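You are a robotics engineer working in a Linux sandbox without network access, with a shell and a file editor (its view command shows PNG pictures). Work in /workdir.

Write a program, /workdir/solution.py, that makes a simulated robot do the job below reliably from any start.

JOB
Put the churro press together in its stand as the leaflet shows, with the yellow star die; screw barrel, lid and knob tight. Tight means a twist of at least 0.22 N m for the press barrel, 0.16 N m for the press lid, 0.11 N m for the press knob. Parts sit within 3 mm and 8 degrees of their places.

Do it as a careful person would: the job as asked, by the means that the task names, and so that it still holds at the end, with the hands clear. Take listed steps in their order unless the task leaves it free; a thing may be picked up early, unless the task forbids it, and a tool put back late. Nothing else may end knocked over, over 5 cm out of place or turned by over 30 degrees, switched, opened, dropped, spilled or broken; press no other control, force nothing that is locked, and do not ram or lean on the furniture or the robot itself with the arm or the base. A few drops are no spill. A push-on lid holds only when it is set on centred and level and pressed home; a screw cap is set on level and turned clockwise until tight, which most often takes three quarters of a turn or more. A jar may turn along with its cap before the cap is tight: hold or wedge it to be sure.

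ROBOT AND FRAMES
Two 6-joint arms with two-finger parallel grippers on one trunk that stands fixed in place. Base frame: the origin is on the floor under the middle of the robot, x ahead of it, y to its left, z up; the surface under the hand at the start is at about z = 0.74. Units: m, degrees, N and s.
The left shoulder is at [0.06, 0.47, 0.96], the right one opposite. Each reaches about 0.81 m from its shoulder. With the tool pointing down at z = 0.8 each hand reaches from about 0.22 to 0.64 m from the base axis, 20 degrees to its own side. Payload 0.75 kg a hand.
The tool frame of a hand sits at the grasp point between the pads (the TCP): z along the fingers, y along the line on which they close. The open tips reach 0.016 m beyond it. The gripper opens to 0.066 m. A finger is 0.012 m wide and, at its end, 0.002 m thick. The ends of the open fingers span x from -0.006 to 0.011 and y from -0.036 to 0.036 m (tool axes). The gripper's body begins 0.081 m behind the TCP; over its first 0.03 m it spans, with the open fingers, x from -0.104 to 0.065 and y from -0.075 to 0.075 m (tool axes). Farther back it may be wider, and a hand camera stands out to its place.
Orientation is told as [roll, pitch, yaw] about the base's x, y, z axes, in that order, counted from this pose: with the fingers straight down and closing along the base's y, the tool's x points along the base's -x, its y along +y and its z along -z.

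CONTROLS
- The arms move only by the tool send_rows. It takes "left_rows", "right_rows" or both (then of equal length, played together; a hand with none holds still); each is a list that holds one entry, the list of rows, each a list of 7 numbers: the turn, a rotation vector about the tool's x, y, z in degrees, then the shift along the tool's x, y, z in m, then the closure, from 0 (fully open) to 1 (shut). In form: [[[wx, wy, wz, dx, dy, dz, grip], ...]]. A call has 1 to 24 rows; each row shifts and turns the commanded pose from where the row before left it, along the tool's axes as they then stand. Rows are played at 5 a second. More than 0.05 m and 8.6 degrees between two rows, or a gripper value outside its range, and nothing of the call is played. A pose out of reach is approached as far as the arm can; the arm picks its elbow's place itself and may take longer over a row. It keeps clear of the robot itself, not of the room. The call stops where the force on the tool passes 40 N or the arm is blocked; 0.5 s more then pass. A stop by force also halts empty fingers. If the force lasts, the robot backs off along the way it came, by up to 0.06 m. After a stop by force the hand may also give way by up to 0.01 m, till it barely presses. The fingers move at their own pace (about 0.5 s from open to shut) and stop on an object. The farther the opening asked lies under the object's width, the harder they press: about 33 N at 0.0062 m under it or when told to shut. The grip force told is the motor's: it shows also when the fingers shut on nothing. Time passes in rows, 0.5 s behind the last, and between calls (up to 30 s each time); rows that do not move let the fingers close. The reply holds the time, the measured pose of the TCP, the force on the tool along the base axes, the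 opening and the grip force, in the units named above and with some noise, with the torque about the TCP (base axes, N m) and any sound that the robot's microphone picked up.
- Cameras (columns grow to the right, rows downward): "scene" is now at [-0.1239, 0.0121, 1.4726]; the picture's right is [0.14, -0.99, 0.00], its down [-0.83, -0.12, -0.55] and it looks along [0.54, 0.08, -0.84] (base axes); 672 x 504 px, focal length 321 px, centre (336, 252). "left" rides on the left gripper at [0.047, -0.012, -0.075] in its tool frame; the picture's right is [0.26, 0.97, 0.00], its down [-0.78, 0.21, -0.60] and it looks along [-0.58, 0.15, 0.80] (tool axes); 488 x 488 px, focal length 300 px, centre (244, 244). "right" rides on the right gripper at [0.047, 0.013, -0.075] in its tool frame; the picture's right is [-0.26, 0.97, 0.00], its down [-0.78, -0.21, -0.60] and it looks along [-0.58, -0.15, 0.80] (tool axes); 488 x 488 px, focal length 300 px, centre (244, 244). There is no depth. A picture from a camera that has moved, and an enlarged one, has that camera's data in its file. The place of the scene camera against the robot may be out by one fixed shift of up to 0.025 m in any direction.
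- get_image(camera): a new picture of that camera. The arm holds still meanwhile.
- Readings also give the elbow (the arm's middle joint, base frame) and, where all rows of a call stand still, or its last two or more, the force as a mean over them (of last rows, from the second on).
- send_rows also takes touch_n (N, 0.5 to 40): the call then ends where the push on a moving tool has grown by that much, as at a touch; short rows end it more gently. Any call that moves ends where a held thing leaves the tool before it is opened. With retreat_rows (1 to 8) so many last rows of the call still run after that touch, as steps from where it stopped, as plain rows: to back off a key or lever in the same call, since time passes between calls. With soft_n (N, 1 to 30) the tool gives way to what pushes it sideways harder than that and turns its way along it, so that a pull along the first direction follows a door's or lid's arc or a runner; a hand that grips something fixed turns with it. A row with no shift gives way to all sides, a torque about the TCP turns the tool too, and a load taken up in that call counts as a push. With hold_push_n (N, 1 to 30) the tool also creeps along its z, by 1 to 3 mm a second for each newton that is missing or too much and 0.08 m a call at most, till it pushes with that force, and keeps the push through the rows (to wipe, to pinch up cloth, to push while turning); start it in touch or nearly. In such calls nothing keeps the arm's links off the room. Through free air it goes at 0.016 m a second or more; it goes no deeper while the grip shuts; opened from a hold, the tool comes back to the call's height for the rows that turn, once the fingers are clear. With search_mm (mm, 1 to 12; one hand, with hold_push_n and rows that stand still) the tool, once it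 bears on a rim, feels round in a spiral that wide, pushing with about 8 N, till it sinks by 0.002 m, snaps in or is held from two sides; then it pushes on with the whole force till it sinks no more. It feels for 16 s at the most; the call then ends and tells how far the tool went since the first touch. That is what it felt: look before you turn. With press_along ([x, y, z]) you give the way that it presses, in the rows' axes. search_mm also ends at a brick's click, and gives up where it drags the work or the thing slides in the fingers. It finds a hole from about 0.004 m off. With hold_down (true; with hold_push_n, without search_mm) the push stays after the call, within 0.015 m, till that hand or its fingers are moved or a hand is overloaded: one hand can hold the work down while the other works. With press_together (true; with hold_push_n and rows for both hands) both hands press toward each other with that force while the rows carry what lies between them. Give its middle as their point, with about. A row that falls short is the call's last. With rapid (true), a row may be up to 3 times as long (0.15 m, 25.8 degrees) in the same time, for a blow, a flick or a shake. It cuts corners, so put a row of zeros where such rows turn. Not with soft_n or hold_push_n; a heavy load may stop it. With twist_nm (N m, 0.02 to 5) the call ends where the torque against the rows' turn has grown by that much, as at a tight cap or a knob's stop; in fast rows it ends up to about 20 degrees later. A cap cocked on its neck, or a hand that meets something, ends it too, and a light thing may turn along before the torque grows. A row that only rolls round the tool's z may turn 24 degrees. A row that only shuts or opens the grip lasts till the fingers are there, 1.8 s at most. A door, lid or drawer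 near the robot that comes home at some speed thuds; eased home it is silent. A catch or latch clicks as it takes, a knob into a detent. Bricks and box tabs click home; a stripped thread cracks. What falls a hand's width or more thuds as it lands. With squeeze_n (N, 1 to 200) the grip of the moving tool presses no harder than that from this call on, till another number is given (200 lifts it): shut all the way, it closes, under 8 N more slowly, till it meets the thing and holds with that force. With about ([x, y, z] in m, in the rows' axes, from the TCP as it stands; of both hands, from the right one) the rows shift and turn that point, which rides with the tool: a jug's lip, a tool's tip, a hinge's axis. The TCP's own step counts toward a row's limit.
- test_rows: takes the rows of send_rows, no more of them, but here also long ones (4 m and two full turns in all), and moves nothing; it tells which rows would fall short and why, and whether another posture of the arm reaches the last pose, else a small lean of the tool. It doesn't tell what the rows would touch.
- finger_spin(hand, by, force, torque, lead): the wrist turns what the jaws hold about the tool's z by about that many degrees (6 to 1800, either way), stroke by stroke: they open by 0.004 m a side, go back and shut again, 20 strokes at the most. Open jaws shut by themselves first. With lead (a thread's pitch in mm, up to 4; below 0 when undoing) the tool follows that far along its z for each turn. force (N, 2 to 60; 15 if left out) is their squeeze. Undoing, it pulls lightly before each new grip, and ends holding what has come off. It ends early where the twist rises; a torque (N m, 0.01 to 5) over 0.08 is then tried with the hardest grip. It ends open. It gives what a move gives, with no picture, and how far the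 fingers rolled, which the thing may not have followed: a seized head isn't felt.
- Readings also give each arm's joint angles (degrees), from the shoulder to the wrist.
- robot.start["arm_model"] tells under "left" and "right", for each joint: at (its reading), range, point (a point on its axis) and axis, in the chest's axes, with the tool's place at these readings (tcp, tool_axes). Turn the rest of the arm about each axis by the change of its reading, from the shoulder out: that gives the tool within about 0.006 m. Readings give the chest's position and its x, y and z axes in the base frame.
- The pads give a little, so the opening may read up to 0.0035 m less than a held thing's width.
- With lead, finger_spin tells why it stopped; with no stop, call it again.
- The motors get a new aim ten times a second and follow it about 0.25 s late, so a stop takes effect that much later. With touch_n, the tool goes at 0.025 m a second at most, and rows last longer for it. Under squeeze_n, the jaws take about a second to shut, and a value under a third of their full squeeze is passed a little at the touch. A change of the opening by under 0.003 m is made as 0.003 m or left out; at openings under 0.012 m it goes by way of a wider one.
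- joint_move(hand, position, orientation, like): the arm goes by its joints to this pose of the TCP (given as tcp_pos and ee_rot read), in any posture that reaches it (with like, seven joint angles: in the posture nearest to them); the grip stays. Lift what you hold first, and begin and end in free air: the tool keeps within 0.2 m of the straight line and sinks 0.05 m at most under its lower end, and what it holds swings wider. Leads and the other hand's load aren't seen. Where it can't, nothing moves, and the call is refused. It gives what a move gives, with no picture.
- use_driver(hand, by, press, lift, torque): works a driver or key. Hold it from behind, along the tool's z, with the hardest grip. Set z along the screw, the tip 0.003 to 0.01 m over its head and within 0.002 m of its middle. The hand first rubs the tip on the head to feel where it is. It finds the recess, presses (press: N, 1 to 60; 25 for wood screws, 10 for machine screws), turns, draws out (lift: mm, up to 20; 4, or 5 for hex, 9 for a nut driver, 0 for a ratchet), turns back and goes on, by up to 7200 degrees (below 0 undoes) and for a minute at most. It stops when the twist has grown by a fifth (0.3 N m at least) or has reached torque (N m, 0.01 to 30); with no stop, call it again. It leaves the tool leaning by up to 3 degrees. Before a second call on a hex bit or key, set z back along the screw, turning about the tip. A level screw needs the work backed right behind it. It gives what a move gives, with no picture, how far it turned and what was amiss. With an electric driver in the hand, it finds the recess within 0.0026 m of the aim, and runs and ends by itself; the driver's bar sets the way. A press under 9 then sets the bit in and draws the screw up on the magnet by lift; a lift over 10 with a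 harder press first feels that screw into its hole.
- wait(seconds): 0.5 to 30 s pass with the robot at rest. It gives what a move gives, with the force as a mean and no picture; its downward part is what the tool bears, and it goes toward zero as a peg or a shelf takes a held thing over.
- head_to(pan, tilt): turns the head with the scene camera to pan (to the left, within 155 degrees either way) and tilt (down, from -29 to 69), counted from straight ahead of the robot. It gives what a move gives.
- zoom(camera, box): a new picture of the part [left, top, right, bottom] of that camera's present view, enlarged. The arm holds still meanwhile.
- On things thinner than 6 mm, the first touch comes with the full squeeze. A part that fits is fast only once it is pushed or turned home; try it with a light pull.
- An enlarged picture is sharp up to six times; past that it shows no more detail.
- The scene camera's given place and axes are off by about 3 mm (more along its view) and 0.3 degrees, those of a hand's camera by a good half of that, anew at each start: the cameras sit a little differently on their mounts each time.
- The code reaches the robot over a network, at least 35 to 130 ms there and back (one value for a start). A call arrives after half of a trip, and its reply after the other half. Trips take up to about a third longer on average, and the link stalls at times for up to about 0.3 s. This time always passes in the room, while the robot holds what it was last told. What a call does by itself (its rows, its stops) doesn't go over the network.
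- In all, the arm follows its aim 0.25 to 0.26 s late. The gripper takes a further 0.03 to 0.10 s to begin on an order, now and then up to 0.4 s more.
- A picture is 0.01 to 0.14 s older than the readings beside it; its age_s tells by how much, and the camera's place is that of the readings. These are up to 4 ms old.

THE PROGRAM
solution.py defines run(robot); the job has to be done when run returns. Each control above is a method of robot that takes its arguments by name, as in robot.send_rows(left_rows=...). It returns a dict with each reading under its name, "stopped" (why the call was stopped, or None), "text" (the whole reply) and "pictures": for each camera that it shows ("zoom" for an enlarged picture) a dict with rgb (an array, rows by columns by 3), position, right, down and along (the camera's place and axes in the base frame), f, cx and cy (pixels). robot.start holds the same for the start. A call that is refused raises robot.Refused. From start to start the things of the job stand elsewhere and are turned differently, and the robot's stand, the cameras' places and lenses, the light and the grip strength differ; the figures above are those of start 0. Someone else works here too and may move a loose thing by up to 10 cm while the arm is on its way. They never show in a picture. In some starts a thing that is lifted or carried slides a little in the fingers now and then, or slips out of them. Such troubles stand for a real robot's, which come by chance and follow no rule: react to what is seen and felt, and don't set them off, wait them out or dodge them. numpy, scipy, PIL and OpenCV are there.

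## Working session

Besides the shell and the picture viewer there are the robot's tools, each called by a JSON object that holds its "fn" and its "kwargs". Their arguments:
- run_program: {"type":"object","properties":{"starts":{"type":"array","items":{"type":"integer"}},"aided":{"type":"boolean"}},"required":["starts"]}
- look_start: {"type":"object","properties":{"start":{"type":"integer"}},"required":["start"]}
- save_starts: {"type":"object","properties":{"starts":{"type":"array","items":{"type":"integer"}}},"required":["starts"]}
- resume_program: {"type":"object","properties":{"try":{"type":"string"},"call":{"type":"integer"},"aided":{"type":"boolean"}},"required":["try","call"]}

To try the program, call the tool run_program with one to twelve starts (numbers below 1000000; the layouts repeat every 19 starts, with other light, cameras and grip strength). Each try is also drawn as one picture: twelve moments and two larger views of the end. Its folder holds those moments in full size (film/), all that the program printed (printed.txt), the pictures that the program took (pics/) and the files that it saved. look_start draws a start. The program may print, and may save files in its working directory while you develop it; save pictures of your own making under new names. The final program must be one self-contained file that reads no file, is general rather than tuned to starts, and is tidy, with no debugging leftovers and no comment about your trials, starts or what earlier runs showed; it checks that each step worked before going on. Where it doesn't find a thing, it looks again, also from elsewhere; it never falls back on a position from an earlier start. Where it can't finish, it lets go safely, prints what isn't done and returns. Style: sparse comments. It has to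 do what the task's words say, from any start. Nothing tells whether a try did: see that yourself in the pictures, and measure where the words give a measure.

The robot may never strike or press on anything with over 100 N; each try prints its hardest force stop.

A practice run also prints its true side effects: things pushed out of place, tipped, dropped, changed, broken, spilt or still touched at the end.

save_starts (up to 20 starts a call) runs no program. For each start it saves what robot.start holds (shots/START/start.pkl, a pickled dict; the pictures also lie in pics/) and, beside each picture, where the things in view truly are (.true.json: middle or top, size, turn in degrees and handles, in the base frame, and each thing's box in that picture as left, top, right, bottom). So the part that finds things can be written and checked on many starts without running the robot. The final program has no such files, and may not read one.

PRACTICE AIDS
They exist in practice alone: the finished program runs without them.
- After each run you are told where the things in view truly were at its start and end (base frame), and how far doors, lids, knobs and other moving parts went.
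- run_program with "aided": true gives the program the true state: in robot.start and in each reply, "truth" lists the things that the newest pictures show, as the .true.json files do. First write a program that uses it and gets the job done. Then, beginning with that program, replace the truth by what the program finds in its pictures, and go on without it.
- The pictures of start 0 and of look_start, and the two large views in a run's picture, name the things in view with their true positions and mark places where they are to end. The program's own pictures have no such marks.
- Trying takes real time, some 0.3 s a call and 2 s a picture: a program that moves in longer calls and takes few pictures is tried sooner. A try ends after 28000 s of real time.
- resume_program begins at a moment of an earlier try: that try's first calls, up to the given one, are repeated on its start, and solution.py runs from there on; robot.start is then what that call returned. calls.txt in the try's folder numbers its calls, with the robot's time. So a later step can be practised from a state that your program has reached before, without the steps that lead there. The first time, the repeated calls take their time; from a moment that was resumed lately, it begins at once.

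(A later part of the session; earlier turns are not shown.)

{"fn": "run_program", "kwargs": {"starts": [153,154,157,159,160,161,162,163,164,167,168,169], "aided": true}}

```text
start 153: the program ran to its end; ended at 2178 s after 1447 calls; force stops 1, the hardest at 40 N; side effects: none; picture: runs/044_start153/film.png
truly, at the start (base frame, m): press stand middle [0.458, 0.028, 0.765], turned -96.0 degrees; nozzle ring middle [0.472, 0.235, 0.758], turned -54.0 degrees; star die middle [0.305, 0.298, 0.749], turned 177.0 degrees; sealing ring middle [0.483, 0.33, 0.756], turned -90.0 degrees; press piston middle [0.557, -0.294, 0.838], turned 165.0 degrees; handle bar middle [0.403, -0.188, 0.754], turned 61.0 degrees; press barrel middle [0.491, -0.102, 0.811], turned 19.0 degrees; press lid middle [0.499, -0.204, 0.757], turned 58.0 degrees; press knob middle [0.33, -0.34, 0.753], turned 135.0 degrees; flat die middle [0.393, 0.2, 0.758], turned -90.0 degrees; barrel tray middle [0.438, -0.2, 0.749], turned -90.0 degrees; nozzle tray middle [0.438, 0.28, 0.749], turned -90.0 degrees; round die middle [0.393, 0.36, 0.758], turned -90.0 degrees; churro press leaflet middle [0.731, 0.042, 0.873], turned -82.0 degrees
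truly, at the end (base frame, m): press stand middle [0.287, 0.082, 0.765], turned -91.0 degrees; nozzle ring middle [0.287, 0.082, 0.792], turned -33.0 degrees; star die middle [0.287, 0.083, 0.783], turned 129.0 degrees; handle bar middle [0.286, 0.083, 0.97], turned 89.0 degrees; press barrel middle [0.287, 0.082, 0.861], turned -78.0 degrees; press lid middle [0.287, 0.082, 0.929], turned -95.0 degrees; press knob middle [0.286, 0.083, 0.991], turned 111.0 degrees; round die middle [0.394, 0.363, 0.758], turned -90.0 degrees; nozzle tray middle [0.439, 0.283, 0.749], turned -90.0 degrees; flat die middle [0.394, 0.203, 0.758], turned -90.0 degrees
Trying again: the right arm was stopped.
Trying again: something is in the way of the right hand.
Trying again: the right arm was stopped.
Trying again: the left arm was stopped.
The press is assembled.

start 154: the program ran to its end; ended at 1809 s after 1391 calls; force stops 0; side effects: none; picture: runs/044_start154/film.png
truly, at the start (base frame, m): press stand middle [0.484, -0.013, 0.765], turned -95.0 degrees; nozzle ring middle [0.475, 0.133, 0.758], turned 82.0 degrees; star die middle [0.311, 0.27, 0.749], turned 45.0 degrees; sealing ring middle [0.483, 0.28, 0.756], turned -90.0 degrees; press piston middle [0.53, -0.418, 0.838], turned 57.0 degrees; handle bar middle [0.388, -0.21, 0.754], turned -90.0 degrees; press barrel middle [0.445, -0.16, 0.811], turned -32.0 degrees; press lid middle [0.421, -0.437, 0.751], turned 103.0 degrees; press knob middle [0.327, -0.32, 0.753], turned 85.0 degrees; barrel tray middle [0.438, -0.25, 0.749], turned -90.0 degrees; flat die middle [0.393, 0.15, 0.758], turned -90.0 degrees; nozzle tray middle [0.438, 0.23, 0.749], turned -90.0 degrees;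 round die middle [0.393, 0.31, 0.758], turned -90.0 degrees
truly, at the end (base frame, m): press stand middle [0.291, -0.039, 0.765], turned -95.0 degrees; nozzle ring middle [0.29, -0.039, 0.792], turned 84.0 degrees; star die middle [0.291, -0.04, 0.783], turned -23.0 degrees; handle bar middle [0.291, -0.04, 0.97], turned -95.0 degrees; press barrel middle [0.29, -0.039, 0.861], turned 118.0 degrees; press lid middle [0.29, -0.039, 0.929], turned 54.0 degrees; press knob middle [0.291, -0.039, 0.991], turned 30.0 degrees; round die middle [0.393, 0.31, 0.758], turned -90.0 degrees; barrel tray middle [0.438, -0.25, 0.749], turned -90.0 degrees; nozzle tray middle [0.438, 0.23, 0.749], turned -90.0 degrees
Trying again: the right arm was stopped.
Trying again: something is in the way of the right hand.
Trying again: the piston is not where it was.
Trying again: the piston does not go into its place.
Trying again: the right arm was stopped.
The press is assembled.

start 157: the program ran to its end; ended at 1588 s after 1182 calls; force stops 0; side effects: none; picture: runs/044_start157/film.png
truly, at the start (base frame, m): press stand middle [0.373, 0.21, 0.765], turned -86.0 degrees; nozzle ring middle [0.37, 0.362, 0.758], turned 158.0 degrees; star die middle [0.355, 0.535, 0.755], turned -2.0 degrees; sealing ring middle [0.383, 0.48, 0.756], turned -90.0 degrees; press piston middle [0.386, -0.075, 0.844], turned -23.0 degrees; handle bar middle [0.288, -0.01, 0.754], turned -90.0 degrees; press barrel middle [0.339, 0.041, 0.811], turned 171.0 degrees; press lid middle [0.397, -0.224, 0.751], turned 56.0 degrees; press knob middle [0.264, -0.157, 0.759], turned -132.0 degrees; barrel tray middle [0.338, -0.05, 0.749], turned -90.0 degrees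; flat die middle [0.293, 0.35, 0.758], turned -90.0 degrees; nozzle tray middle [0.338, 0.43, 0.749], turned -90.0 degrees; round die middle [0.293, 0.51, 0.758], turned -90.0 degrees; churro press leaflet middle [0.635, 0.152, 0.873], turned -94.0 degrees; yellow t-shirt middle [0.591, 0.668, 0.777], its own corners (two of the hem, then the upper outer ends) [[0.588, 0.672, 0.769], [0.597, 0.663, 0.746], [0.613, 0.737, 0.746], [0.602, 0.588, 0.766]], the middle of its top edge [0.653, 0.672, 0.75], 21% lying open
truly, at the end (base frame, m): press stand middle [0.373, 0.21, 0.765], turned -86.0 degrees; nozzle ring middle [0.373, 0.21, 0.792], turned 152.0 degrees; star die middle [0.373, 0.209, 0.783], turned -25.0 degrees; sealing ring middle [0.373, 0.209, 0.794], turned -112.0 degrees; handle bar middle [0.374, 0.21, 0.97], turned 95.0 degrees; press barrel middle [0.373, 0.21, 0.861], turned -74.0 degrees; press lid middle [0.373, 0.21, 0.929], turned 168.0 degrees; press knob middle [0.374, 0.21, 0.991], turned 149.0 degrees; round die middle [0.293, 0.51, 0.758], turned -90.0 degrees; nozzle tray middle [0.338, 0.43, 0.749], turned -90.0 degrees; flat die middle [0.293, 0.35, 0.758], turned -90.0 degrees
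truly, parts that move: front door knob turns from 0 (shut) to 55 (open) degrees: -0 at the start, -0 to -0 on the way, -0 at the end
Trying again: the ring is not where it was.
Trying again: the left arm was stopped.
Trying again: the left arm was stopped.
The press is assembled.

start 159: the program ran to its end; ended at 2519 s after 1667 calls; force stops 0; side effects: none; picture: runs/044_start159/film.png
truly, at the start (base frame, m): press stand middle [0.294, 0.042, 0.765], turned -76.0 degrees; nozzle ring middle [0.383, 0.22, 0.758], turned -90.0 degrees; star die middle [0.254, 0.284, 0.755], turned -82.0 degrees; sealing ring middle [0.383, 0.33, 0.756], turned -90.0 degrees; press piston middle [0.217, -0.378, 0.838], turned -133.0 degrees; handle bar middle [0.288, -0.16, 0.754], turned -90.0 degrees; press barrel middle [0.402, -0.172, 0.768], turned 79.0 degrees; press lid middle [0.424, -0.384, 0.751], turned 105.0 degrees; press knob middle [0.227, -0.297, 0.753], turned -85.0 degrees; flat die middle [0.293, 0.2, 0.758], turned -90.0 degrees; barrel tray middle [0.338, -0.2, 0.749], turned -90.0 degrees; churro press leaflet middle [0.637, 0.028, 0.873], turned -92.0 degrees; nozzle tray middle [0.338, 0.28, 0.749], turned -90.0 degrees; round die middle [0.293, 0.36, 0.758], turned -90.0 degrees
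truly, at the end (base frame, m): press stand middle [0.298, 0.063, 0.765], turned -74.0 degrees; nozzle ring middle [0.298, 0.063, 0.792], turned -75.0 degrees; handle bar middle [0.297, 0.063, 0.97], turned 107.0 degrees; press barrel middle [0.298, 0.063, 0.861], turned 79.0 degrees; press lid middle [0.298, 0.063, 0.929], turned 28.0 degrees; press knob middle [0.297, 0.062, 0.991], turned -178.0 degrees; round die middle [0.292, 0.36, 0.758], turned -90.0 degrees; nozzle tray middle [0.337, 0.28, 0.749], turned -90.0 degrees; yellow t-shirt middle [0.591, 0.518, 0.777], its own corners (two of the hem, then the upper outer ends) [[0.588, 0.522, 0.769], [0.597, 0.513, 0.746], [0.613, 0.587, 0.746], [0.602, 0.438, 0.766]], the middle of its top edge [0.653, 0.522, 0.75], 21% lying open; flat die middle [0.292, 0.2, 0.758], turned -90.0 degrees; white wash basket middle [0.598, 0.525, 0.78], turned 0.0 degrees; barrel tray middle [0.338, -0.2, 0.749], turned -90.0 degrees
truly, parts that move: front door knob turns from 0 (shut) to 55 (open) degrees: -0 at the start, -0 to -0 on the way, -0 at the end; front door latch bolt slides from 0 (shut) to 13 (open) mm: -0 at the start, -0 to -0 on the way, -0 at the end
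Trying again: the stand is not where it was.
Trying again: the right arm was stopped.
Trying again: the piston is nowhere to be seen.
Trying again: the piston is not where it was.
Trying again: no arm can bring the piston.
Trying again: the right arm was stopped.
The press is assembled.

start 160: the program ran to its end; ended at 1942 s after 1392 calls; force stops 2, the hardest at 40 N; side effects: none; picture: runs/044_start160/film.png
truly, at the start (base frame, m): press stand middle [0.535, 0.04, 0.765], turned 75.0 degrees; nozzle ring middle [0.487, 0.246, 0.758], turned -166.0 degrees; star die middle [0.366, 0.279, 0.756], turned 28.0 degrees; sealing ring middle [0.483, 0.33, 0.756], turned -90.0 degrees; press piston middle [0.41, -0.347, 0.838], turned 90.0 degrees; handle bar middle [0.388, -0.16, 0.754], turned -90.0 degrees; press barrel middle [0.454, -0.103, 0.811], turned 20.0 degrees; press lid middle [0.514, -0.366, 0.751], turned -124.0 degrees; press knob middle [0.304, -0.247, 0.753], turned 160.0 degrees; flat die middle [0.393, 0.2, 0.758], turned -90.0 degrees; barrel tray middle [0.438, -0.2, 0.749], turned -90.0 degrees; nozzle tray middle [0.438, 0.28, 0.749], turned -90.0 degrees; round die middle [0.393, 0.36, 0.758], turned -90.0 degrees; churro press leaflet middle [0.738, 0.04, 0.873], turned -90.0 degrees
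truly, at the end (base frame, m): press stand middle [0.297, 0.081, 0.765], turned 77.0 degrees; nozzle ring middle [0.297, 0.081, 0.792], turned 134.0 degrees; star die middle [0.297, 0.082, 0.783], turned -54.0 degrees; sealing ring middle [0.297, 0.082, 0.794], turned -170.0 degrees; handle bar middle [0.296, 0.082, 0.97], turned 76.0 degrees; press barrel middle [0.297, 0.081, 0.861], turned -154.0 degrees; press lid middle [0.297, 0.081, 0.929], turned 14.0 degrees; press knob middle [0.296, 0.082, 0.991], turned -10.0 degrees; round die middle [0.393, 0.36, 0.758], turned -90.0 degrees; nozzle tray middle [0.438, 0.28, 0.749], turned -90.0 degrees; flat die middle [0.393, 0.2, 0.758], turned -90.0 degrees
Trying again: the right arm was stopped.
Trying again: the right arm was stopped.
Trying again: the left arm was stopped.
Trying again: the left arm was stopped.
The press is assembled.

start 161: the program ran to its end; ended at 1750 s after 1242 calls; force stops 0; side effects: none; picture: runs/044_start161/film.png
truly, at the start (base frame, m): press stand middle [0.411, 0.098, 0.765], turned 86.0 degrees; nozzle ring middle [0.472, 0.307, 0.758], turned -13.0 degrees; star die middle [0.372, 0.345, 0.756], turned 134.0 degrees; sealing ring middle [0.483, 0.38, 0.756], turned -90.0 degrees; press piston middle [0.363, -0.307, 0.838], turned 71.0 degrees; handle bar middle [0.386, -0.118, 0.754], turned -87.0 degrees; press barrel middle [0.453, -0.061, 0.768], turned -114.0 degrees; press lid middle [0.476, -0.17, 0.757], turned -132.0 degrees; press knob middle [0.445, -0.292, 0.753], turned 40.0 degrees; barrel tray middle [0.438, -0.15, 0.749], turned -90.0 degrees; flat die middle [0.393, 0.25, 0.758], turned -90.0 degrees; nozzle tray middle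 [0.438, 0.33, 0.749], turned -90.0 degrees; round die middle [0.393, 0.41, 0.758], turned -90.0 degrees; churro press leaflet middle [0.732, -0.038, 0.873], turned -87.0 degrees
truly, at the end (base frame, m): press stand middle [0.316, 0.131, 0.765], turned 88.0 degrees; nozzle ring middle [0.316, 0.131, 0.792], turned -35.0 degrees; handle bar middle [0.317, 0.132, 0.97], turned 89.0 degrees; press barrel middle [0.316, 0.131, 0.861], turned -147.0 degrees; press lid middle [0.316, 0.131, 0.929], turned 6.0 degrees; press knob middle [0.317, 0.132, 0.991], turned 49.0 degrees; round die middle [0.393, 0.41, 0.758], turned -90.0 degrees; nozzle tray middle [0.438, 0.33, 0.749], turned -90.0 degrees; flat die middle [0.393, 0.25, 0.758], turned -90.0 degrees
Trying again: the right arm was stopped.
Trying again: the right arm was stopped.
The press is assembled.

start 162: the program ran to its end; ended at 1110 s after 729 calls; force stops 0; side effects: none; picture: runs/044_start162/film.png
truly, at the start (base frame, m): press stand middle [0.341, 0.147, 0.765], turned -69.0 degrees; nozzle ring middle [0.383, 0.32, 0.758], turned -90.0 degrees; star die middle [0.293, 0.38, 0.758], turned -90.0 degrees; sealing ring middle [0.383, 0.43, 0.756], turned -90.0 degrees; press piston middle [0.208, -0.12, 0.838], turned -11.0 degrees; handle bar middle [0.226, 0.018, 0.748], turned -89.0 degrees; press barrel middle [0.317, -0.009, 0.768], turned 172.0 degrees; press lid middle [0.383, -0.1, 0.757], turned -90.0 degrees; press knob middle [0.42, -0.216, 0.759], turned 155.0 degrees; barrel tray middle [0.338, -0.1, 0.749], turned -90.0 degrees; flat die middle [0.293, 0.3, 0.758], turned -90.0 degrees; nozzle tray middle [0.338, 0.38, 0.749], turned -90.0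 degrees; round die middle [0.293, 0.46, 0.758], turned -90.0 degrees; churro press leaflet middle [0.638, 0.14, 0.873], turned -90.0 degrees
truly, at the end (base frame, m): press stand middle [0.341, 0.147, 0.765], turned -69.0 degrees; nozzle ring middle [0.342, 0.146, 0.792], turned -129.0 degrees; star die middle [0.342, 0.146, 0.783], turned -35.0 degrees; sealing ring middle [0.361, 0.183, 0.785], turned -126.0 degrees; press piston middle [0.208, -0.12, 0.838], turned -11.0 degrees; handle bar middle [0.226, 0.018, 0.748], turned -89.0 degrees; press barrel middle [0.317, -0.009, 0.768], turned 172.0 degrees; press lid middle [0.383, -0.1, 0.757], turned -90.0 degrees; press knob middle [0.42, -0.216, 0.759], turned 155.0 degrees; round die middle [0.293, 0.46, 0.758], turned -90.0 degrees; nozzle tray middle [0.338, 0.38, 0.749], turned -90.0 degrees; flat die middle [0.293, 0.3, 0.758], turned -90.0 degrees; yellow t-shirt middle [0.591, 0.618, 0.777], its own corners (two of the hem, then the upper outer ends) [[0.588, 0.622, 0.769], [0.597, 0.613, 0.746], [0.612, 0.687, 0.746], [0.602, 0.538, 0.766]], the middle of its top edge [0.653, 0.622, 0.75], 21% lying open
truly, parts that move: front door knob turns from 0 (shut) to 55 (open) degrees: -0 at the start, -0 to -0 on the way, -0 at the end; front door latch bolt slides from 0 (shut) to 13 (open) mm: -0 at the start, -0 to -0 on the way, -0 at the end
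Trying again: the left arm was stopped.
Trying again: the left arm was stopped.
Trying again: the seal is nowhere to be seen.
Trying again: the seal is nowhere to be seen.
Trying again: the seal is nowhere to be seen.
Trying again: the seal is nowhere to be seen.
Trying again: the seal is nowhere to be seen.
Trying again: the seal is nowhere to be seen.
Stopped: the seal is nowhere to be seen. Not done: fit the seal, fit the barrel, fit the piston, fit the lid, fit the bar, fit the knob, square the bar.

start 163: the program ran to its end; ended at 1578 s after 1053 calls; force stops 0; side effects: none; picture: runs/044_start163/film.png
truly, at the start (base frame, m): press stand middle [0.577, 0.028, 0.765], turned 80.0 degrees; nozzle ring middle [0.533, 0.22, 0.758], turned -90.0 degrees; star die middle [0.375, 0.299, 0.75], turned 126.0 degrees; sealing ring middle [0.533, 0.33, 0.756], turned -90.0 degrees; press piston middle [0.581, -0.374, 0.838], turned 49.0 degrees; handle bar middle [0.438, -0.16, 0.754], turned -90.0 degrees; press barrel middle [0.56, -0.107, 0.811], turned -117.0 degrees; press lid middle [0.51, -0.233, 0.757], turned 108.0 degrees; press knob middle [0.362, -0.275, 0.753], turned -176.0 degrees; barrel tray middle [0.488, -0.2, 0.749], turned -90.0 degrees; flat die middle [0.443, 0.2, 0.758], turned -90.0 degrees; nozzle tray middle [0.488, 0.28, 0.749], turned -90.0 degrees
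truly, at the end (base frame, m): press stand middle [0.338, 0.084, 0.765], turned 83.0 degrees; nozzle ring middle [0.338, 0.084, 0.792], turned -159.0 degrees; star die middle [0.338, 0.084, 0.783], turned 151.0 degrees; press piston middle [0.338, 0.084, 0.89], turned 41.0 degrees; handle bar middle [0.338, 0.084, 0.97], turned 83.0 degrees; press barrel middle [0.338, 0.084, 0.861], turned -19.0 degrees; press lid middle [0.338, 0.084, 0.929], turned -8.0 degrees; press knob middle [0.362, -0.275, 0.753], turned -176.0 degrees; round die middle [0.443, 0.361, 0.758], turned -90.0 degrees; nozzle tray middle [0.489, 0.281, 0.749], turned -90.0 degrees; flat die middle [0.443, 0.202, 0.758], turned -93.0 degrees
Trying again: the left arm was stopped.
Trying again: the right arm was stopped.
Trying again: no arm can bring the knob.
Trying again: no arm can bring the knob.
Trying again: no arm can bring the knob.
Trying again: no arm can bring the knob.
Trying again: no arm can bring the knob.
Trying again: no arm can bring the knob.
Trying again: no arm can bring the knob.
Stopped: no arm can bring the knob. Not done: fit the knob, square the bar.

start 164: the program ran to its end; ended at 1585 s after 1139 calls; force stops 0; side effects: none; picture: runs/044_start164/film.png
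truly, at the start (base frame, m): press stand middle [0.43, -0.002, 0.765], turned -179.0 degrees; nozzle ring middle [0.504, 0.17, 0.758], turned 177.0 degrees; star die middle [0.418, 0.237, 0.756], turned 114.0 degrees; sealing ring middle [0.533, 0.28, 0.756], turned -90.0 degrees; press piston middle [0.535, -0.262, 0.844], turned -174.0 degrees; handle bar middle [0.438, -0.21, 0.754], turned -90.0 degrees; press barrel middle [0.538, -0.165, 0.811], turned -90.0 degrees; press lid middle [0.553, -0.408, 0.751], turned 26.0 degrees; press knob middle [0.41, -0.318, 0.759], turned 151.0 degrees; flat die middle [0.443, 0.15, 0.758], turned -90.0 degrees; barrel tray middle [0.488, -0.25, 0.749], turned -90.0 degrees; nozzle tray middle [0.488, 0.23, 0.749], turned -90.0 degrees; round die middle [0.443, 0.31, 0.758], turned -90.0 degrees
truly, at the end (base frame, m): press stand middle [0.326, -0.037, 0.765], turned -177.0 degrees; nozzle ring middle [0.326, -0.037, 0.792], turned 1.0 degrees; star die middle [0.326, -0.038, 0.783], turned -164.0 degrees; sealing ring middle [0.325, -0.038, 0.794], turned -62.0 degrees; handle bar middle [0.326, -0.038, 0.97], turned -177.0 degrees; press barrel middle [0.326, -0.037, 0.861], turned 55.0 degrees; press lid middle [0.326, -0.037, 0.929], turned 159.0 degrees; press knob middle [0.325, -0.037, 0.991], turned 3.0 degrees; round die middle [0.444, 0.31, 0.758], turned -90.0 degrees
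Trying again: the left arm was stopped.
Trying again: the right arm was stopped.
Trying again: the right arm was stopped.
The press is assembled.

start 167: the program ran to its end; ended at 1843 s after 1300 calls; force stops 0; side effects: none; picture: runs/044_start167/film.png
truly, at the start (base frame, m): press stand middle [0.504, 0.001, 0.765], turned -81.0 degrees; nozzle ring middle [0.494, 0.212, 0.758], turned 95.0 degrees; star die middle [0.385, 0.23, 0.758], turned -90.0 degrees; sealing ring middle [0.475, 0.279, 0.756], turned -90.0 degrees; press piston middle [0.51, -0.424, 0.838], turned 179.0 degrees; handle bar middle [0.388, -0.21, 0.754], turned -90.0 degrees; press barrel middle [0.469, -0.174, 0.768], turned -148.0 degrees; press lid middle [0.371, -0.432, 0.751], turned -16.0 degrees; press knob middle [0.278, -0.313, 0.753], turned 152.0 degrees; flat die middle [0.384, 0.15, 0.758], turned -90.0 degrees; nozzle tray middle [0.43, 0.229, 0.749], turned -90.0 degrees; barrel tray middle [0.438, -0.25, 0.749], turned -90.0 degrees; round die middle [0.385, 0.31, 0.758], turned -90.0 degrees; churro press leaflet middle [0.733, -0.07, 0.873], turned -98.0 degrees
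truly, at the end (base frame, m): press stand middle [0.3, -0.062, 0.765], turned -80.0 degrees; nozzle ring middle [0.3, -0.062, 0.792], turned 39.0 degrees; star die middle [0.301, -0.062, 0.783], turned -156.0 degrees; press piston middle [0.301, -0.062, 0.89], turned 52.0 degrees; handle bar middle [0.3, -0.063, 0.97], turned -80.0 degrees; press barrel middle [0.3, -0.062, 0.861], turned 99.0 degrees; press lid middle [0.3, -0.062, 0.929], turned 141.0 degrees; press knob middle [0.301, -0.062, 0.991], turned 158.0 degrees; round die middle [0.385, 0.308, 0.758], turned -90.0 degrees; barrel tray middle [0.439, -0.254, 0.749], turned -89.0 degrees; nozzle tray middle [0.43, 0.228, 0.749], turned -90.0 degrees
Trying again: the left arm was stopped.
Trying again: the die is out of reach.
Trying again: the right arm was stopped.
Trying again: the knob is not where it was.
The press is assembled.

start 168: the program ran to its end; ended at 1887 s after 1367 calls; force stops 0; side effects: none; picture: runs/044_start168/film.png
truly, at the start (base frame, m): press stand middle [0.46, 0.046, 0.765], turned -88.0 degrees; nozzle ring middle [0.476, 0.254, 0.758], turned -1.0 degrees; star die middle [0.322, 0.311, 0.75], turned -53.0 degrees; sealing ring middle [0.482, 0.326, 0.756], turned -90.0 degrees; press piston middle [0.517, -0.383, 0.838], turned -6.0 degrees; handle bar middle [0.402, -0.166, 0.754], turned 50.0 degrees; press barrel middle [0.491, -0.17, 0.768], turned 95.0 degrees; press lid middle [0.412, -0.386, 0.751], turned -123.0 degrees; press knob middle [0.494, -0.248, 0.759], turned -110.0 degrees; flat die middle [0.393, 0.196, 0.758], turned -90.0 degrees; barrel tray middle [0.438, -0.2, 0.749], turned -90.0 degrees; nozzle tray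 middle [0.437, 0.276, 0.749], turned -90.0 degrees; churro press leaflet middle [0.68, 0.04, 0.873], turned -91.0 degrees; round die middle [0.392, 0.356, 0.758], turned -90.0 degrees
truly, at the end (base frame, m): press stand middle [0.286, 0.063, 0.765], turned -86.0 degrees; nozzle ring middle [0.286, 0.063, 0.792], turned 153.0 degrees; star die middle [0.285, 0.062, 0.783], turned -23.0 degrees; sealing ring middle [0.285, 0.063, 0.794], turned -126.0 degrees; press piston middle [0.286, 0.063, 0.89], turned -105.0 degrees; handle bar middle [0.286, 0.063, 0.97], turned 94.0 degrees; press barrel middle [0.286, 0.063, 0.861], turned 18.0 degrees; press lid middle [0.286, 0.063, 0.929], turned -91.0 degrees; press knob middle [0.286, 0.063, 0.991], turned -97.0 degrees; round die middle [0.392, 0.356, 0.758], turned -90.0 degrees; nozzle tray middle [0.437, 0.276, 0.749], turned -90.0 degrees; flat die middle [0.393, 0.196, 0.758], turned -90.0 degrees
Trying again: the left arm was stopped.
Trying again: the left arm was stopped.
The press is assembled.

start 169: the program ran to its end; ended at 2035 s after 1427 calls; force stops 1, the hardest at 40 N; side effects: none; picture: runs/044_start169/film.png
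truly, at the start (base frame, m): press stand middle [0.524, 0.131, 0.765], turned 180.0 degrees; nozzle ring middle [0.534, 0.341, 0.758], turned -135.0 degrees; star die middle [0.443, 0.38, 0.758], turned -90.0 degrees; sealing ring middle [0.533, 0.43, 0.756], turned -90.0 degrees; press piston middle [0.4, -0.286, 0.838], turned 18.0 degrees; handle bar middle [0.438, -0.06, 0.754], turned -90.0 degrees; press barrel middle [0.559, -0.001, 0.811], turned 14.0 degrees; press lid middle [0.535, -0.117, 0.757], turned 25.0 degrees; press knob middle [0.322, -0.234, 0.753], turned 66.0 degrees; barrel tray middle [0.488, -0.1, 0.749], turned -90.0 degrees; flat die middle [0.443, 0.3, 0.758], turned -90.0 degrees
truly, at the end (base frame, m): press stand middle [0.366, 0.176, 0.765], turned 180.0 degrees; nozzle ring middle [0.366, 0.176, 0.792], turned 177.0 degrees; press piston middle [0.366, 0.176, 0.89], turned -54.0 degrees; handle bar middle [0.366, 0.176, 0.97], turned 0.0 degrees; press barrel middle [0.366, 0.176, 0.861], turned 27.0 degrees; press lid middle [0.366, 0.176, 0.929], turned -149.0 degrees; press knob middle [0.366, 0.176, 0.991], turned -15.0 degrees; round die middle [0.442, 0.46, 0.758], turned -90.0 degrees; flat die middle [0.443, 0.3, 0.758], turned -90.0 degrees; nozzle tray middle [0.488, 0.38, 0.749], turned -90.0 degrees
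Trying again: the left arm was stopped.
Trying again: the right arm was stopped.
Trying again: the left arm was stopped.
Trying again: the left arm was stopped.
The press is assembled.
```

```bash
cd /workdir && ls runs | tail -30 && wc -l src/* && cat dev/sm.sh dev/lg.sh
```

```text
036_start135
036_start136
036_start137
036_start139
036_start140
036_start141
036_start142
036_start143
036_start144
036_start146
036_start148
037_start142
038_start136
039_start142
040_start142
041_start136
042_start148
043_start143
044_start153
044_start154
044_start157
044_start159
044_start160
044_start161
044_start162
044_start163
044_start164
044_start167
044_start168
044_start169
   127 src/a_geom.py
    78 src/b_kin.py
   170 src/c_shapes.py
   140 src/d_vision.py
   168 src/dd_find.py
   197 src/e_world.py
   258 src/f_arm.py
   219 src/g_eyes.py
   193 src/i_plan.py
   480 src/j_job.py
  2030 total
#!/bin/bash
# sm.sh runNumber
for d in runs/$1_start*; do s=${d##*start}; echo "== $s (layout $((s%19)))  $(tail -1 $d/log.txt) $(grep -c . $d/printed.txt)"; grep -E "DROP |ROUTE|TROUBLE|SUNK|TIGHT|CAUGHT|ANEW|BAR |Error|SET DOWN" $d/log.txt | sed 's/  */ /g; s/ @ .*> \([a-z_]*\):[0-9]* > \([a-z_]*\):[0-9]*$/ @\1>\2/; s/^ *\([0-9]*\) [0-9]* /\1 /; s/SUNK \([a-z]*\) left \([-0-9.]*\).*/\1 \2/; s/SET DOWN \([a-z]*\).*/relay/; s/ idle.*//; s/\(CAUGHT [A-Za-z]*\).*/\1/; s/\(askew [-0-9.]*\).*/\1/; s/TROUBLE/!!/' | cut -c1-90 | tr '\n' ';'; echo; done
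#!/bin/bash
# lg.sh run from to
awk -v a=$2 -v b=$3 '$1>=a && $1<=b' runs/$1/log.txt | sed 's/  */ /g; s/ @ .*> \([a-z_]*:[0-9]* > [a-z_]*\):[0-9]*$/ @ \1/; s/score //; s/share /sh /; s/lean/L/; s/yaw/Y/; s/^ \([0-9]*\) [0-9]*/\1/' | cut -c1-${4:-150}
```

```bash
cd /workdir && cat src/i_plan.py
```

```text
# ---------------------------------------------------------------- planning

PAD = UP * 0.012
GAPE = 0.018
HEXAGONS = ('stand', 'ring')
Grip = namedtuple('Grip', 'T tilt width force back')
Seat = namedtuple('Seat', 'onto over entry release rest short tilt')
Thread = namedtuple('Thread', 'pitch twist push')


def grips(name, height, width, tilts, force=60, aside=0, along=0, back=45, cant=0, deeper=0):
    """Tool poses in a part's frame, with the fingertips down to height, leaning about the closing axis."""
    found = []
    for tilt in np.radians(sorted({*tilts, *(-t for t in tilts)})):
        pad = MM * np.array([along, 0, height + 6.5 * abs(np.sin(tilt)) + 4 * np.cos(tilt)])
        T = pose(rz(30 * DEG * (name in HEXAGONS)), pad) @ pose(rx(cant * DEG) @ ry(tilt) @ DOWN, [0, aside * MM, 0])
        T = T @ pose(p=UP * deeper * MM - PAD)
        body = hand_balls(0)[hand_balls(0)[:, 3] > 0]
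        if name == 'stand' or (SHAPES[name].distance(apply(T, body[:, :3])) > body[:, 3] + 0.004).all():
            found.append(Grip(T, abs(tilt) + 3 * abs(cant * DEG), width * MM, force, back * MM))
    return found


ASTRAY = (68, 90, 112, 135)
GRIPS = {
    'stand': [grip for aside in (33, -33) for grip in grips('stand', 41.5, 11, (0, 15, 30, 40, 50), aside=aside)],
    'ring': grips('ring', 13.3, 51, (0, 15, 30, 45), 25) + grips('ring', 8, 51, ASTRAY, 25),
    'die': grips('die', 13.5, 40.8, (0, 15, 30), 20) + grips('die', 7.7, 40.8, (45, *ASTRAY), 20),
    'seal': grips('seal', 1.2, 2.9, (0, 15, 30), 8, 18.9),
    'barrel': grips('barrel', 109.5, 47.1, (0,), back=53) + grips('barrel', 92, 42.9, (20, 30), back=65)
    + grips('barrel', 63, 42.9, (45, 60, 75, 90, 105, 120, 135), back=80, deeper=7),
    'piston': grips('piston', 136, 10.6, (0, 15, 30, 45, 60), back=80) + grips('piston', 95, 10.6, (45, 60, 75, 90))
    + grips('piston', 60, 10.6, (90, 112, 135)),
    'lid': grips('lid', 1.8, 55.8, (0, 15, 30, 40)) + grips('lid', 2.5, 55.8, ASTRAY),
    'bar': [grip for along in (20, -20, 45, -45) for height, tilts, cant in
            ((2.5, (0, 15, 30, 40), 0), (7, (0,), 15), (7, (0,), -15))
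            for grip in grips('bar', height, 21.8, tilts, 30, along=along, cant=cant)]
    + [grip for along in (0, 45, -45) for grip in grips('bar', 2.7, 15.5, (0, 15, 30, 45), 30, -7, along, cant=90)],
    'knob': grips('knob', 12.5, 29.7, (0, 15, 30, 45)) + grips('knob', 13.5, 29.7, ASTRAY),
}

# The tilt at which a part is laid on its side, half way through turning it over.
SIDEWAYS = {'ring': 90, 'die': 82, 'lid': 90, 'knob': 88, 'barrel': 90, 'piston': 94, 'bar': 45}

# Heights of each part's foot above the table, by how much it may stop short, and how far the hand may lean.
SEATS = {name: Seat(onto, *np.multiply(heights, MM), tilt * DEG) for name, onto, *heights, tilt in [
    ('ring', 'stand', 50.6, 50.6, 39.8, 39.8, 2.5, 20),
    ('die', 'ring', 63.6, 53.9, 50.4, 33.6, 2.5, 20),
    ('seal', 'ring', 63.6, 63.6, 62.4, 51.9, 2.5, 20),
    ('barrel', 'ring', 63.6, 63.6, 63.5, 56, 5, 1),
    ('piston', 'barrel', 186, 186, 61, 52, 10, 80),
    ('lid', 'piston', 248, 213, 185.5, 178, 5, 1),
    ('bar', 'piston', 248, 248, 222.3, 222.3, 2.5, 50),
    ('knob', 'piston', 248, 248, 244, 238, 5, 1)]}

# The openings, in mm, at which the fingertips are set on a part inside the ring.
TAMPING = {'die': (10, 19, 28, 37), 'seal': (30,)}

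# The twist is what makes it tight, with a margin. The push on the knob keeps the piston from turning along.
THREADS = {'barrel': Thread(2.5 * MM, 0.35, 0), 'lid': Thread(2.5 * MM, 0.28, 0), 'knob': Thread(MM, 0.15, 14)}


def turns(name):
    step = 60 if name in HEXAGONS else SYMMETRY.get(name, 15)
    return np.array([pose(rz(a)) for a in np.radians(np.arange(0, 360, step))])


def backed(T, distance):
    return T @ pose(p=[0, 0, -distance])


def strain(q):
    """How awkward postures are."""
    reach, fold = np.maximum(75 * DEG - q[..., 2], 0) / (25 * DEG), np.maximum(35 * DEG - q[..., 4], 0) / (20 * DEG)
    cost = reach ** 2 + 0.3 * reach ** 6 + fold ** 2 + 0.2 * q[..., 3] ** 2 + 0.03 * q[..., 5] ** 2
    return np.where(leeway(q) > 0.02, cost, np.inf)


def easiest(arm, options, skip, width, extra=0.0):
    """The cost and the index of the best of several sequences of tool poses."""
    q = arm.world.joints(arm.hand, options)
    cost = strain(q).max(1) + extra + np.where(np.ptp(q, axis=1).max(1) < 1.5, 0, np.inf)
    ok = np.isfinite(cost)
    if ok.any():
        room = arm.clearance(q[ok], skip, min(width + GAPE, OPENING)).min(1)
        cost[ok] += np.where(room > -MM, (np.maximum(0.008 - room, 0) / 0.004) ** 2 - 10 * room + 0.5, np.inf)
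    return cost.min(), cost.argmin()


def take(arm, name, grip, T):
    """The cost of gripping a part that is at T, and the tool's pose in the part's frame."""
    G = turns(name) @ grip.T
    cost, best = easiest(arm, np.stack([backed(T @ G, 0.007), backed(T @ G, grip.back)], 1), [name], grip.width)
    return cost + 0.5 * grip.tilt ** 2, G[best]


def lookout(hand, name, T):
    """Where the tool waits above a seat: far enough aside that a part over the pin does not hide it."""
    aside = T[..., :3, :3] @ [-0.015, 0.035 * SIDE[hand], 0] * [1, 1, 0] * (SEATS[name].onto == 'piston')
    T = T.copy()
    T[..., :3, 3] += aside + UP * (SEATS[name].over + 0.022)
    return T


def fit_in(arm, name, inside, width):
    """The cost of bringing a part that sits in the hand like this to its seat, and its turn in the stand."""
    seat, stand = SEATS[name], arm.world.pose('stand')
    options = turns('any' if name == 'bar' else name)
    T = stand @ options @ inv(inside)
    extra = 2.0 * (abs(options[:, 1, 0]) > 0.01) if name == 'bar' else 0.0
    if name in THREADS:
        extra = 0.5 * abs(arm.world.joints(arm.hand, pose(p=UP * seat.entry) @ T)[:, 5] + 2.5)
    poses = [lookout(arm.hand, name, T), *(pose(p=UP * z) @ T for z in (seat.over + 0.02, seat.release + 0.008))]
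    cost, best = easiest(arm, np.stack(poses, 1), [name, 'piston'], width, extra)
    return cost, options[best]


def plan(arms, ground, name):
    """Which arm takes a part, with which grip, and on which spot it is set down to be gripped anew, if at all."""
    world, ways = arms[0].world, [(arm, grip) for arm in arms for grip in GRIPS[name]]
    first = np.array([take(arm, name, grip, world.pose(name))[0] + arm.failures[id(grip)] ** 3 for arm, grip in ways])
    last = np.array([fit_in(arm, name, inv(grip.T), grip.width)[0] + 3 * (grip.tilt / SEATS[name].tilt) ** 2
                     if grip.tilt < SEATS[name].tilt else np.inf for arm, grip in ways])
    spots, there, onward = [None], np.zeros((0, len(ways))), last[None]
    for tilt, detour in (0, 5), (SIDEWAYS.get(name, 0), 50):
        if (first + onward).min() > first.min() + last.min() + detour:
            more = free_spots(world, ground, name, tilt * DEG)
            there = np.vstack([there, *([take(arm, name, grip, spot)[0] for arm, grip in ways] for spot in more)])
            spots += more
            for _ in range(3):
                # A bar that is set down aslant falls flat, from where it can go on.
                rest = (there + onward.min(0)).min(1, keepdims=True, initial=30 if name == 'bar' else np.inf)
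                onward = np.vstack([last, there + 4 + rest])
    spot, best = np.unravel_index((first + onward).argmin(), onward.shape)
    note('PLAN', name, ways[best][0].hand, 'tilt %.0f cost %.1f (direct %.1f, first %.1f last %.1f)' % (ways[best][1].tilt / DEG, (first + onward).min(), (first + last).min(), first.min(), last.min()), spot and where(spots[spot]))
    if not np.isfinite(first[best] + onward[spot, best]):
        raise Trouble(f'no arm can bring the {name}')
    return *ways[best], spots[spot]


def stretch(P):
    """How far points are from the left and from the right shoulder."""
    return np.array([norm(P[..., :2] - SHOULDER[hand][:2, 3]) for hand in SIDE])


def free_spots(world, ground, name, tilt):
    """Poses in which a part can rest at this tilt on the table or a tray, where both arms reach best."""
    others, rest = [other for other in world.loose() if other not in (name, *TRAYS)], resting(name, tilt)
    surface = np.dstack([GRID[..., :2], floor(world)])
    room = np.minimum(ground.room - 0.006, distances(world, others, 0.01) - 0.015)
    cost = np.where((room > min(SHAPES[name].radius, 0.025)) & (ground.inset > 0.05), stretch(GRID).max(0), np.inf)
    yaws, spots = np.radians(range(0, 360, 45) if tilt else range(0, SYMMETRY.get(name, 1), 30)), []
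    while np.isfinite(cost.min()) and len(spots) < 20 + 8 * len(yaws):
        cell = np.unravel_index(cost.argmin(), cost.shape)
        cost[norm(GRID - GRID[cell]) < 0.035] = np.inf
        options = [pose(rz(yaw), surface[cell]) @ rest for yaw in yaws]
        spots += [T for T in options if room[cells(apply(T, SHAPES[name].skin()))].min() > -CELL]
    return spots


def work_spot(world, ground):
    """The move that slides the stand, clear of the rest, to where a hand can work on top of the press."""
    S = world.pose('stand')
    others = distances(world, [name for name in world.loose() if name != 'stand'], 0.008)
    square = abs(np.stack(np.mgrid[-32:33, -32:33], -1) * CELL @ S[:2, :2]).max(-1)
    room = cv2.erode(others, np.uint8(square < 0.07))
    feet_on_table = cv2.erode(ground.inset, np.uint8(square < 0.064)) > 0
    spots = GRID[feet_on_table & (room > 0.004) & (norm(GRID - S[:3, 3]) < 0.35)]
    way = S[:3, 3] + np.linspace(0, 1, 30)[:, None, None] * (spots - S[:3, 3])
    room = room[cells(way)]
    spots = np.vstack([S[:3, 3], spots[(room >= np.minimum(room[:, :1], 0.004) - MM).all(1)]])
    moves = spots - S[:3, 3]
    return moves[(np.maximum(stretch(spots).min(0), 0.43) + 0.05 * norm(moves) + 0.015 * moves.any(1)).argmin()]


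def towing(arms, move):
    """The arm, the grip and the tool's pose on the stand that suit a move best, and how much of the move they make."""
    S, ways = arms[0].world.pose('stand'), []
    for arm, grip, length in product(arms, GRIPS['stand'], (1, 0.12, 0.07)):
        G, leg = turns('stand') @ grip.T, unit(move) * min(length, norm(move))
        askew = 1 - unit((S @ G @ [*PAD, 1] - S[:, 3])[:, :2]) @ unit(move[:2])
        # In an outstretched arm the joints' friction reads as a large force.
        reach = np.maximum(85 * DEG - arm.world.joints(arm.hand, S @ G)[:, 2], 0) / (10 * DEG)
        poses = np.stack([S @ G, backed(S @ G, grip.back), shifted(S, leg) @ G], 1)
        cost, best = easiest(arm, poses, ['stand'], grip.width, 3 * askew + reach ** 2 + grip.tilt ** 2)
        ways.append((cost + 4 * norm(move - leg) ** 0.5 + arm.failures[id(grip)] ** 3, arm, grip, G[best], leg))
    cost, *way = min(ways, key=lambda way: way[0])
    note('TOW', way[0].hand, 'tilt %.0f cost %.1f' % (way[1].tilt / DEG, cost), move / MM, '%.0f' % (norm(way[3]) / MM), np.degrees(way[0].world.joints(way[0].hand, S @ way[2])).round())
    if not np.isfinite(cost):
        raise Trouble('no arm can move the stand')
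    return way
```

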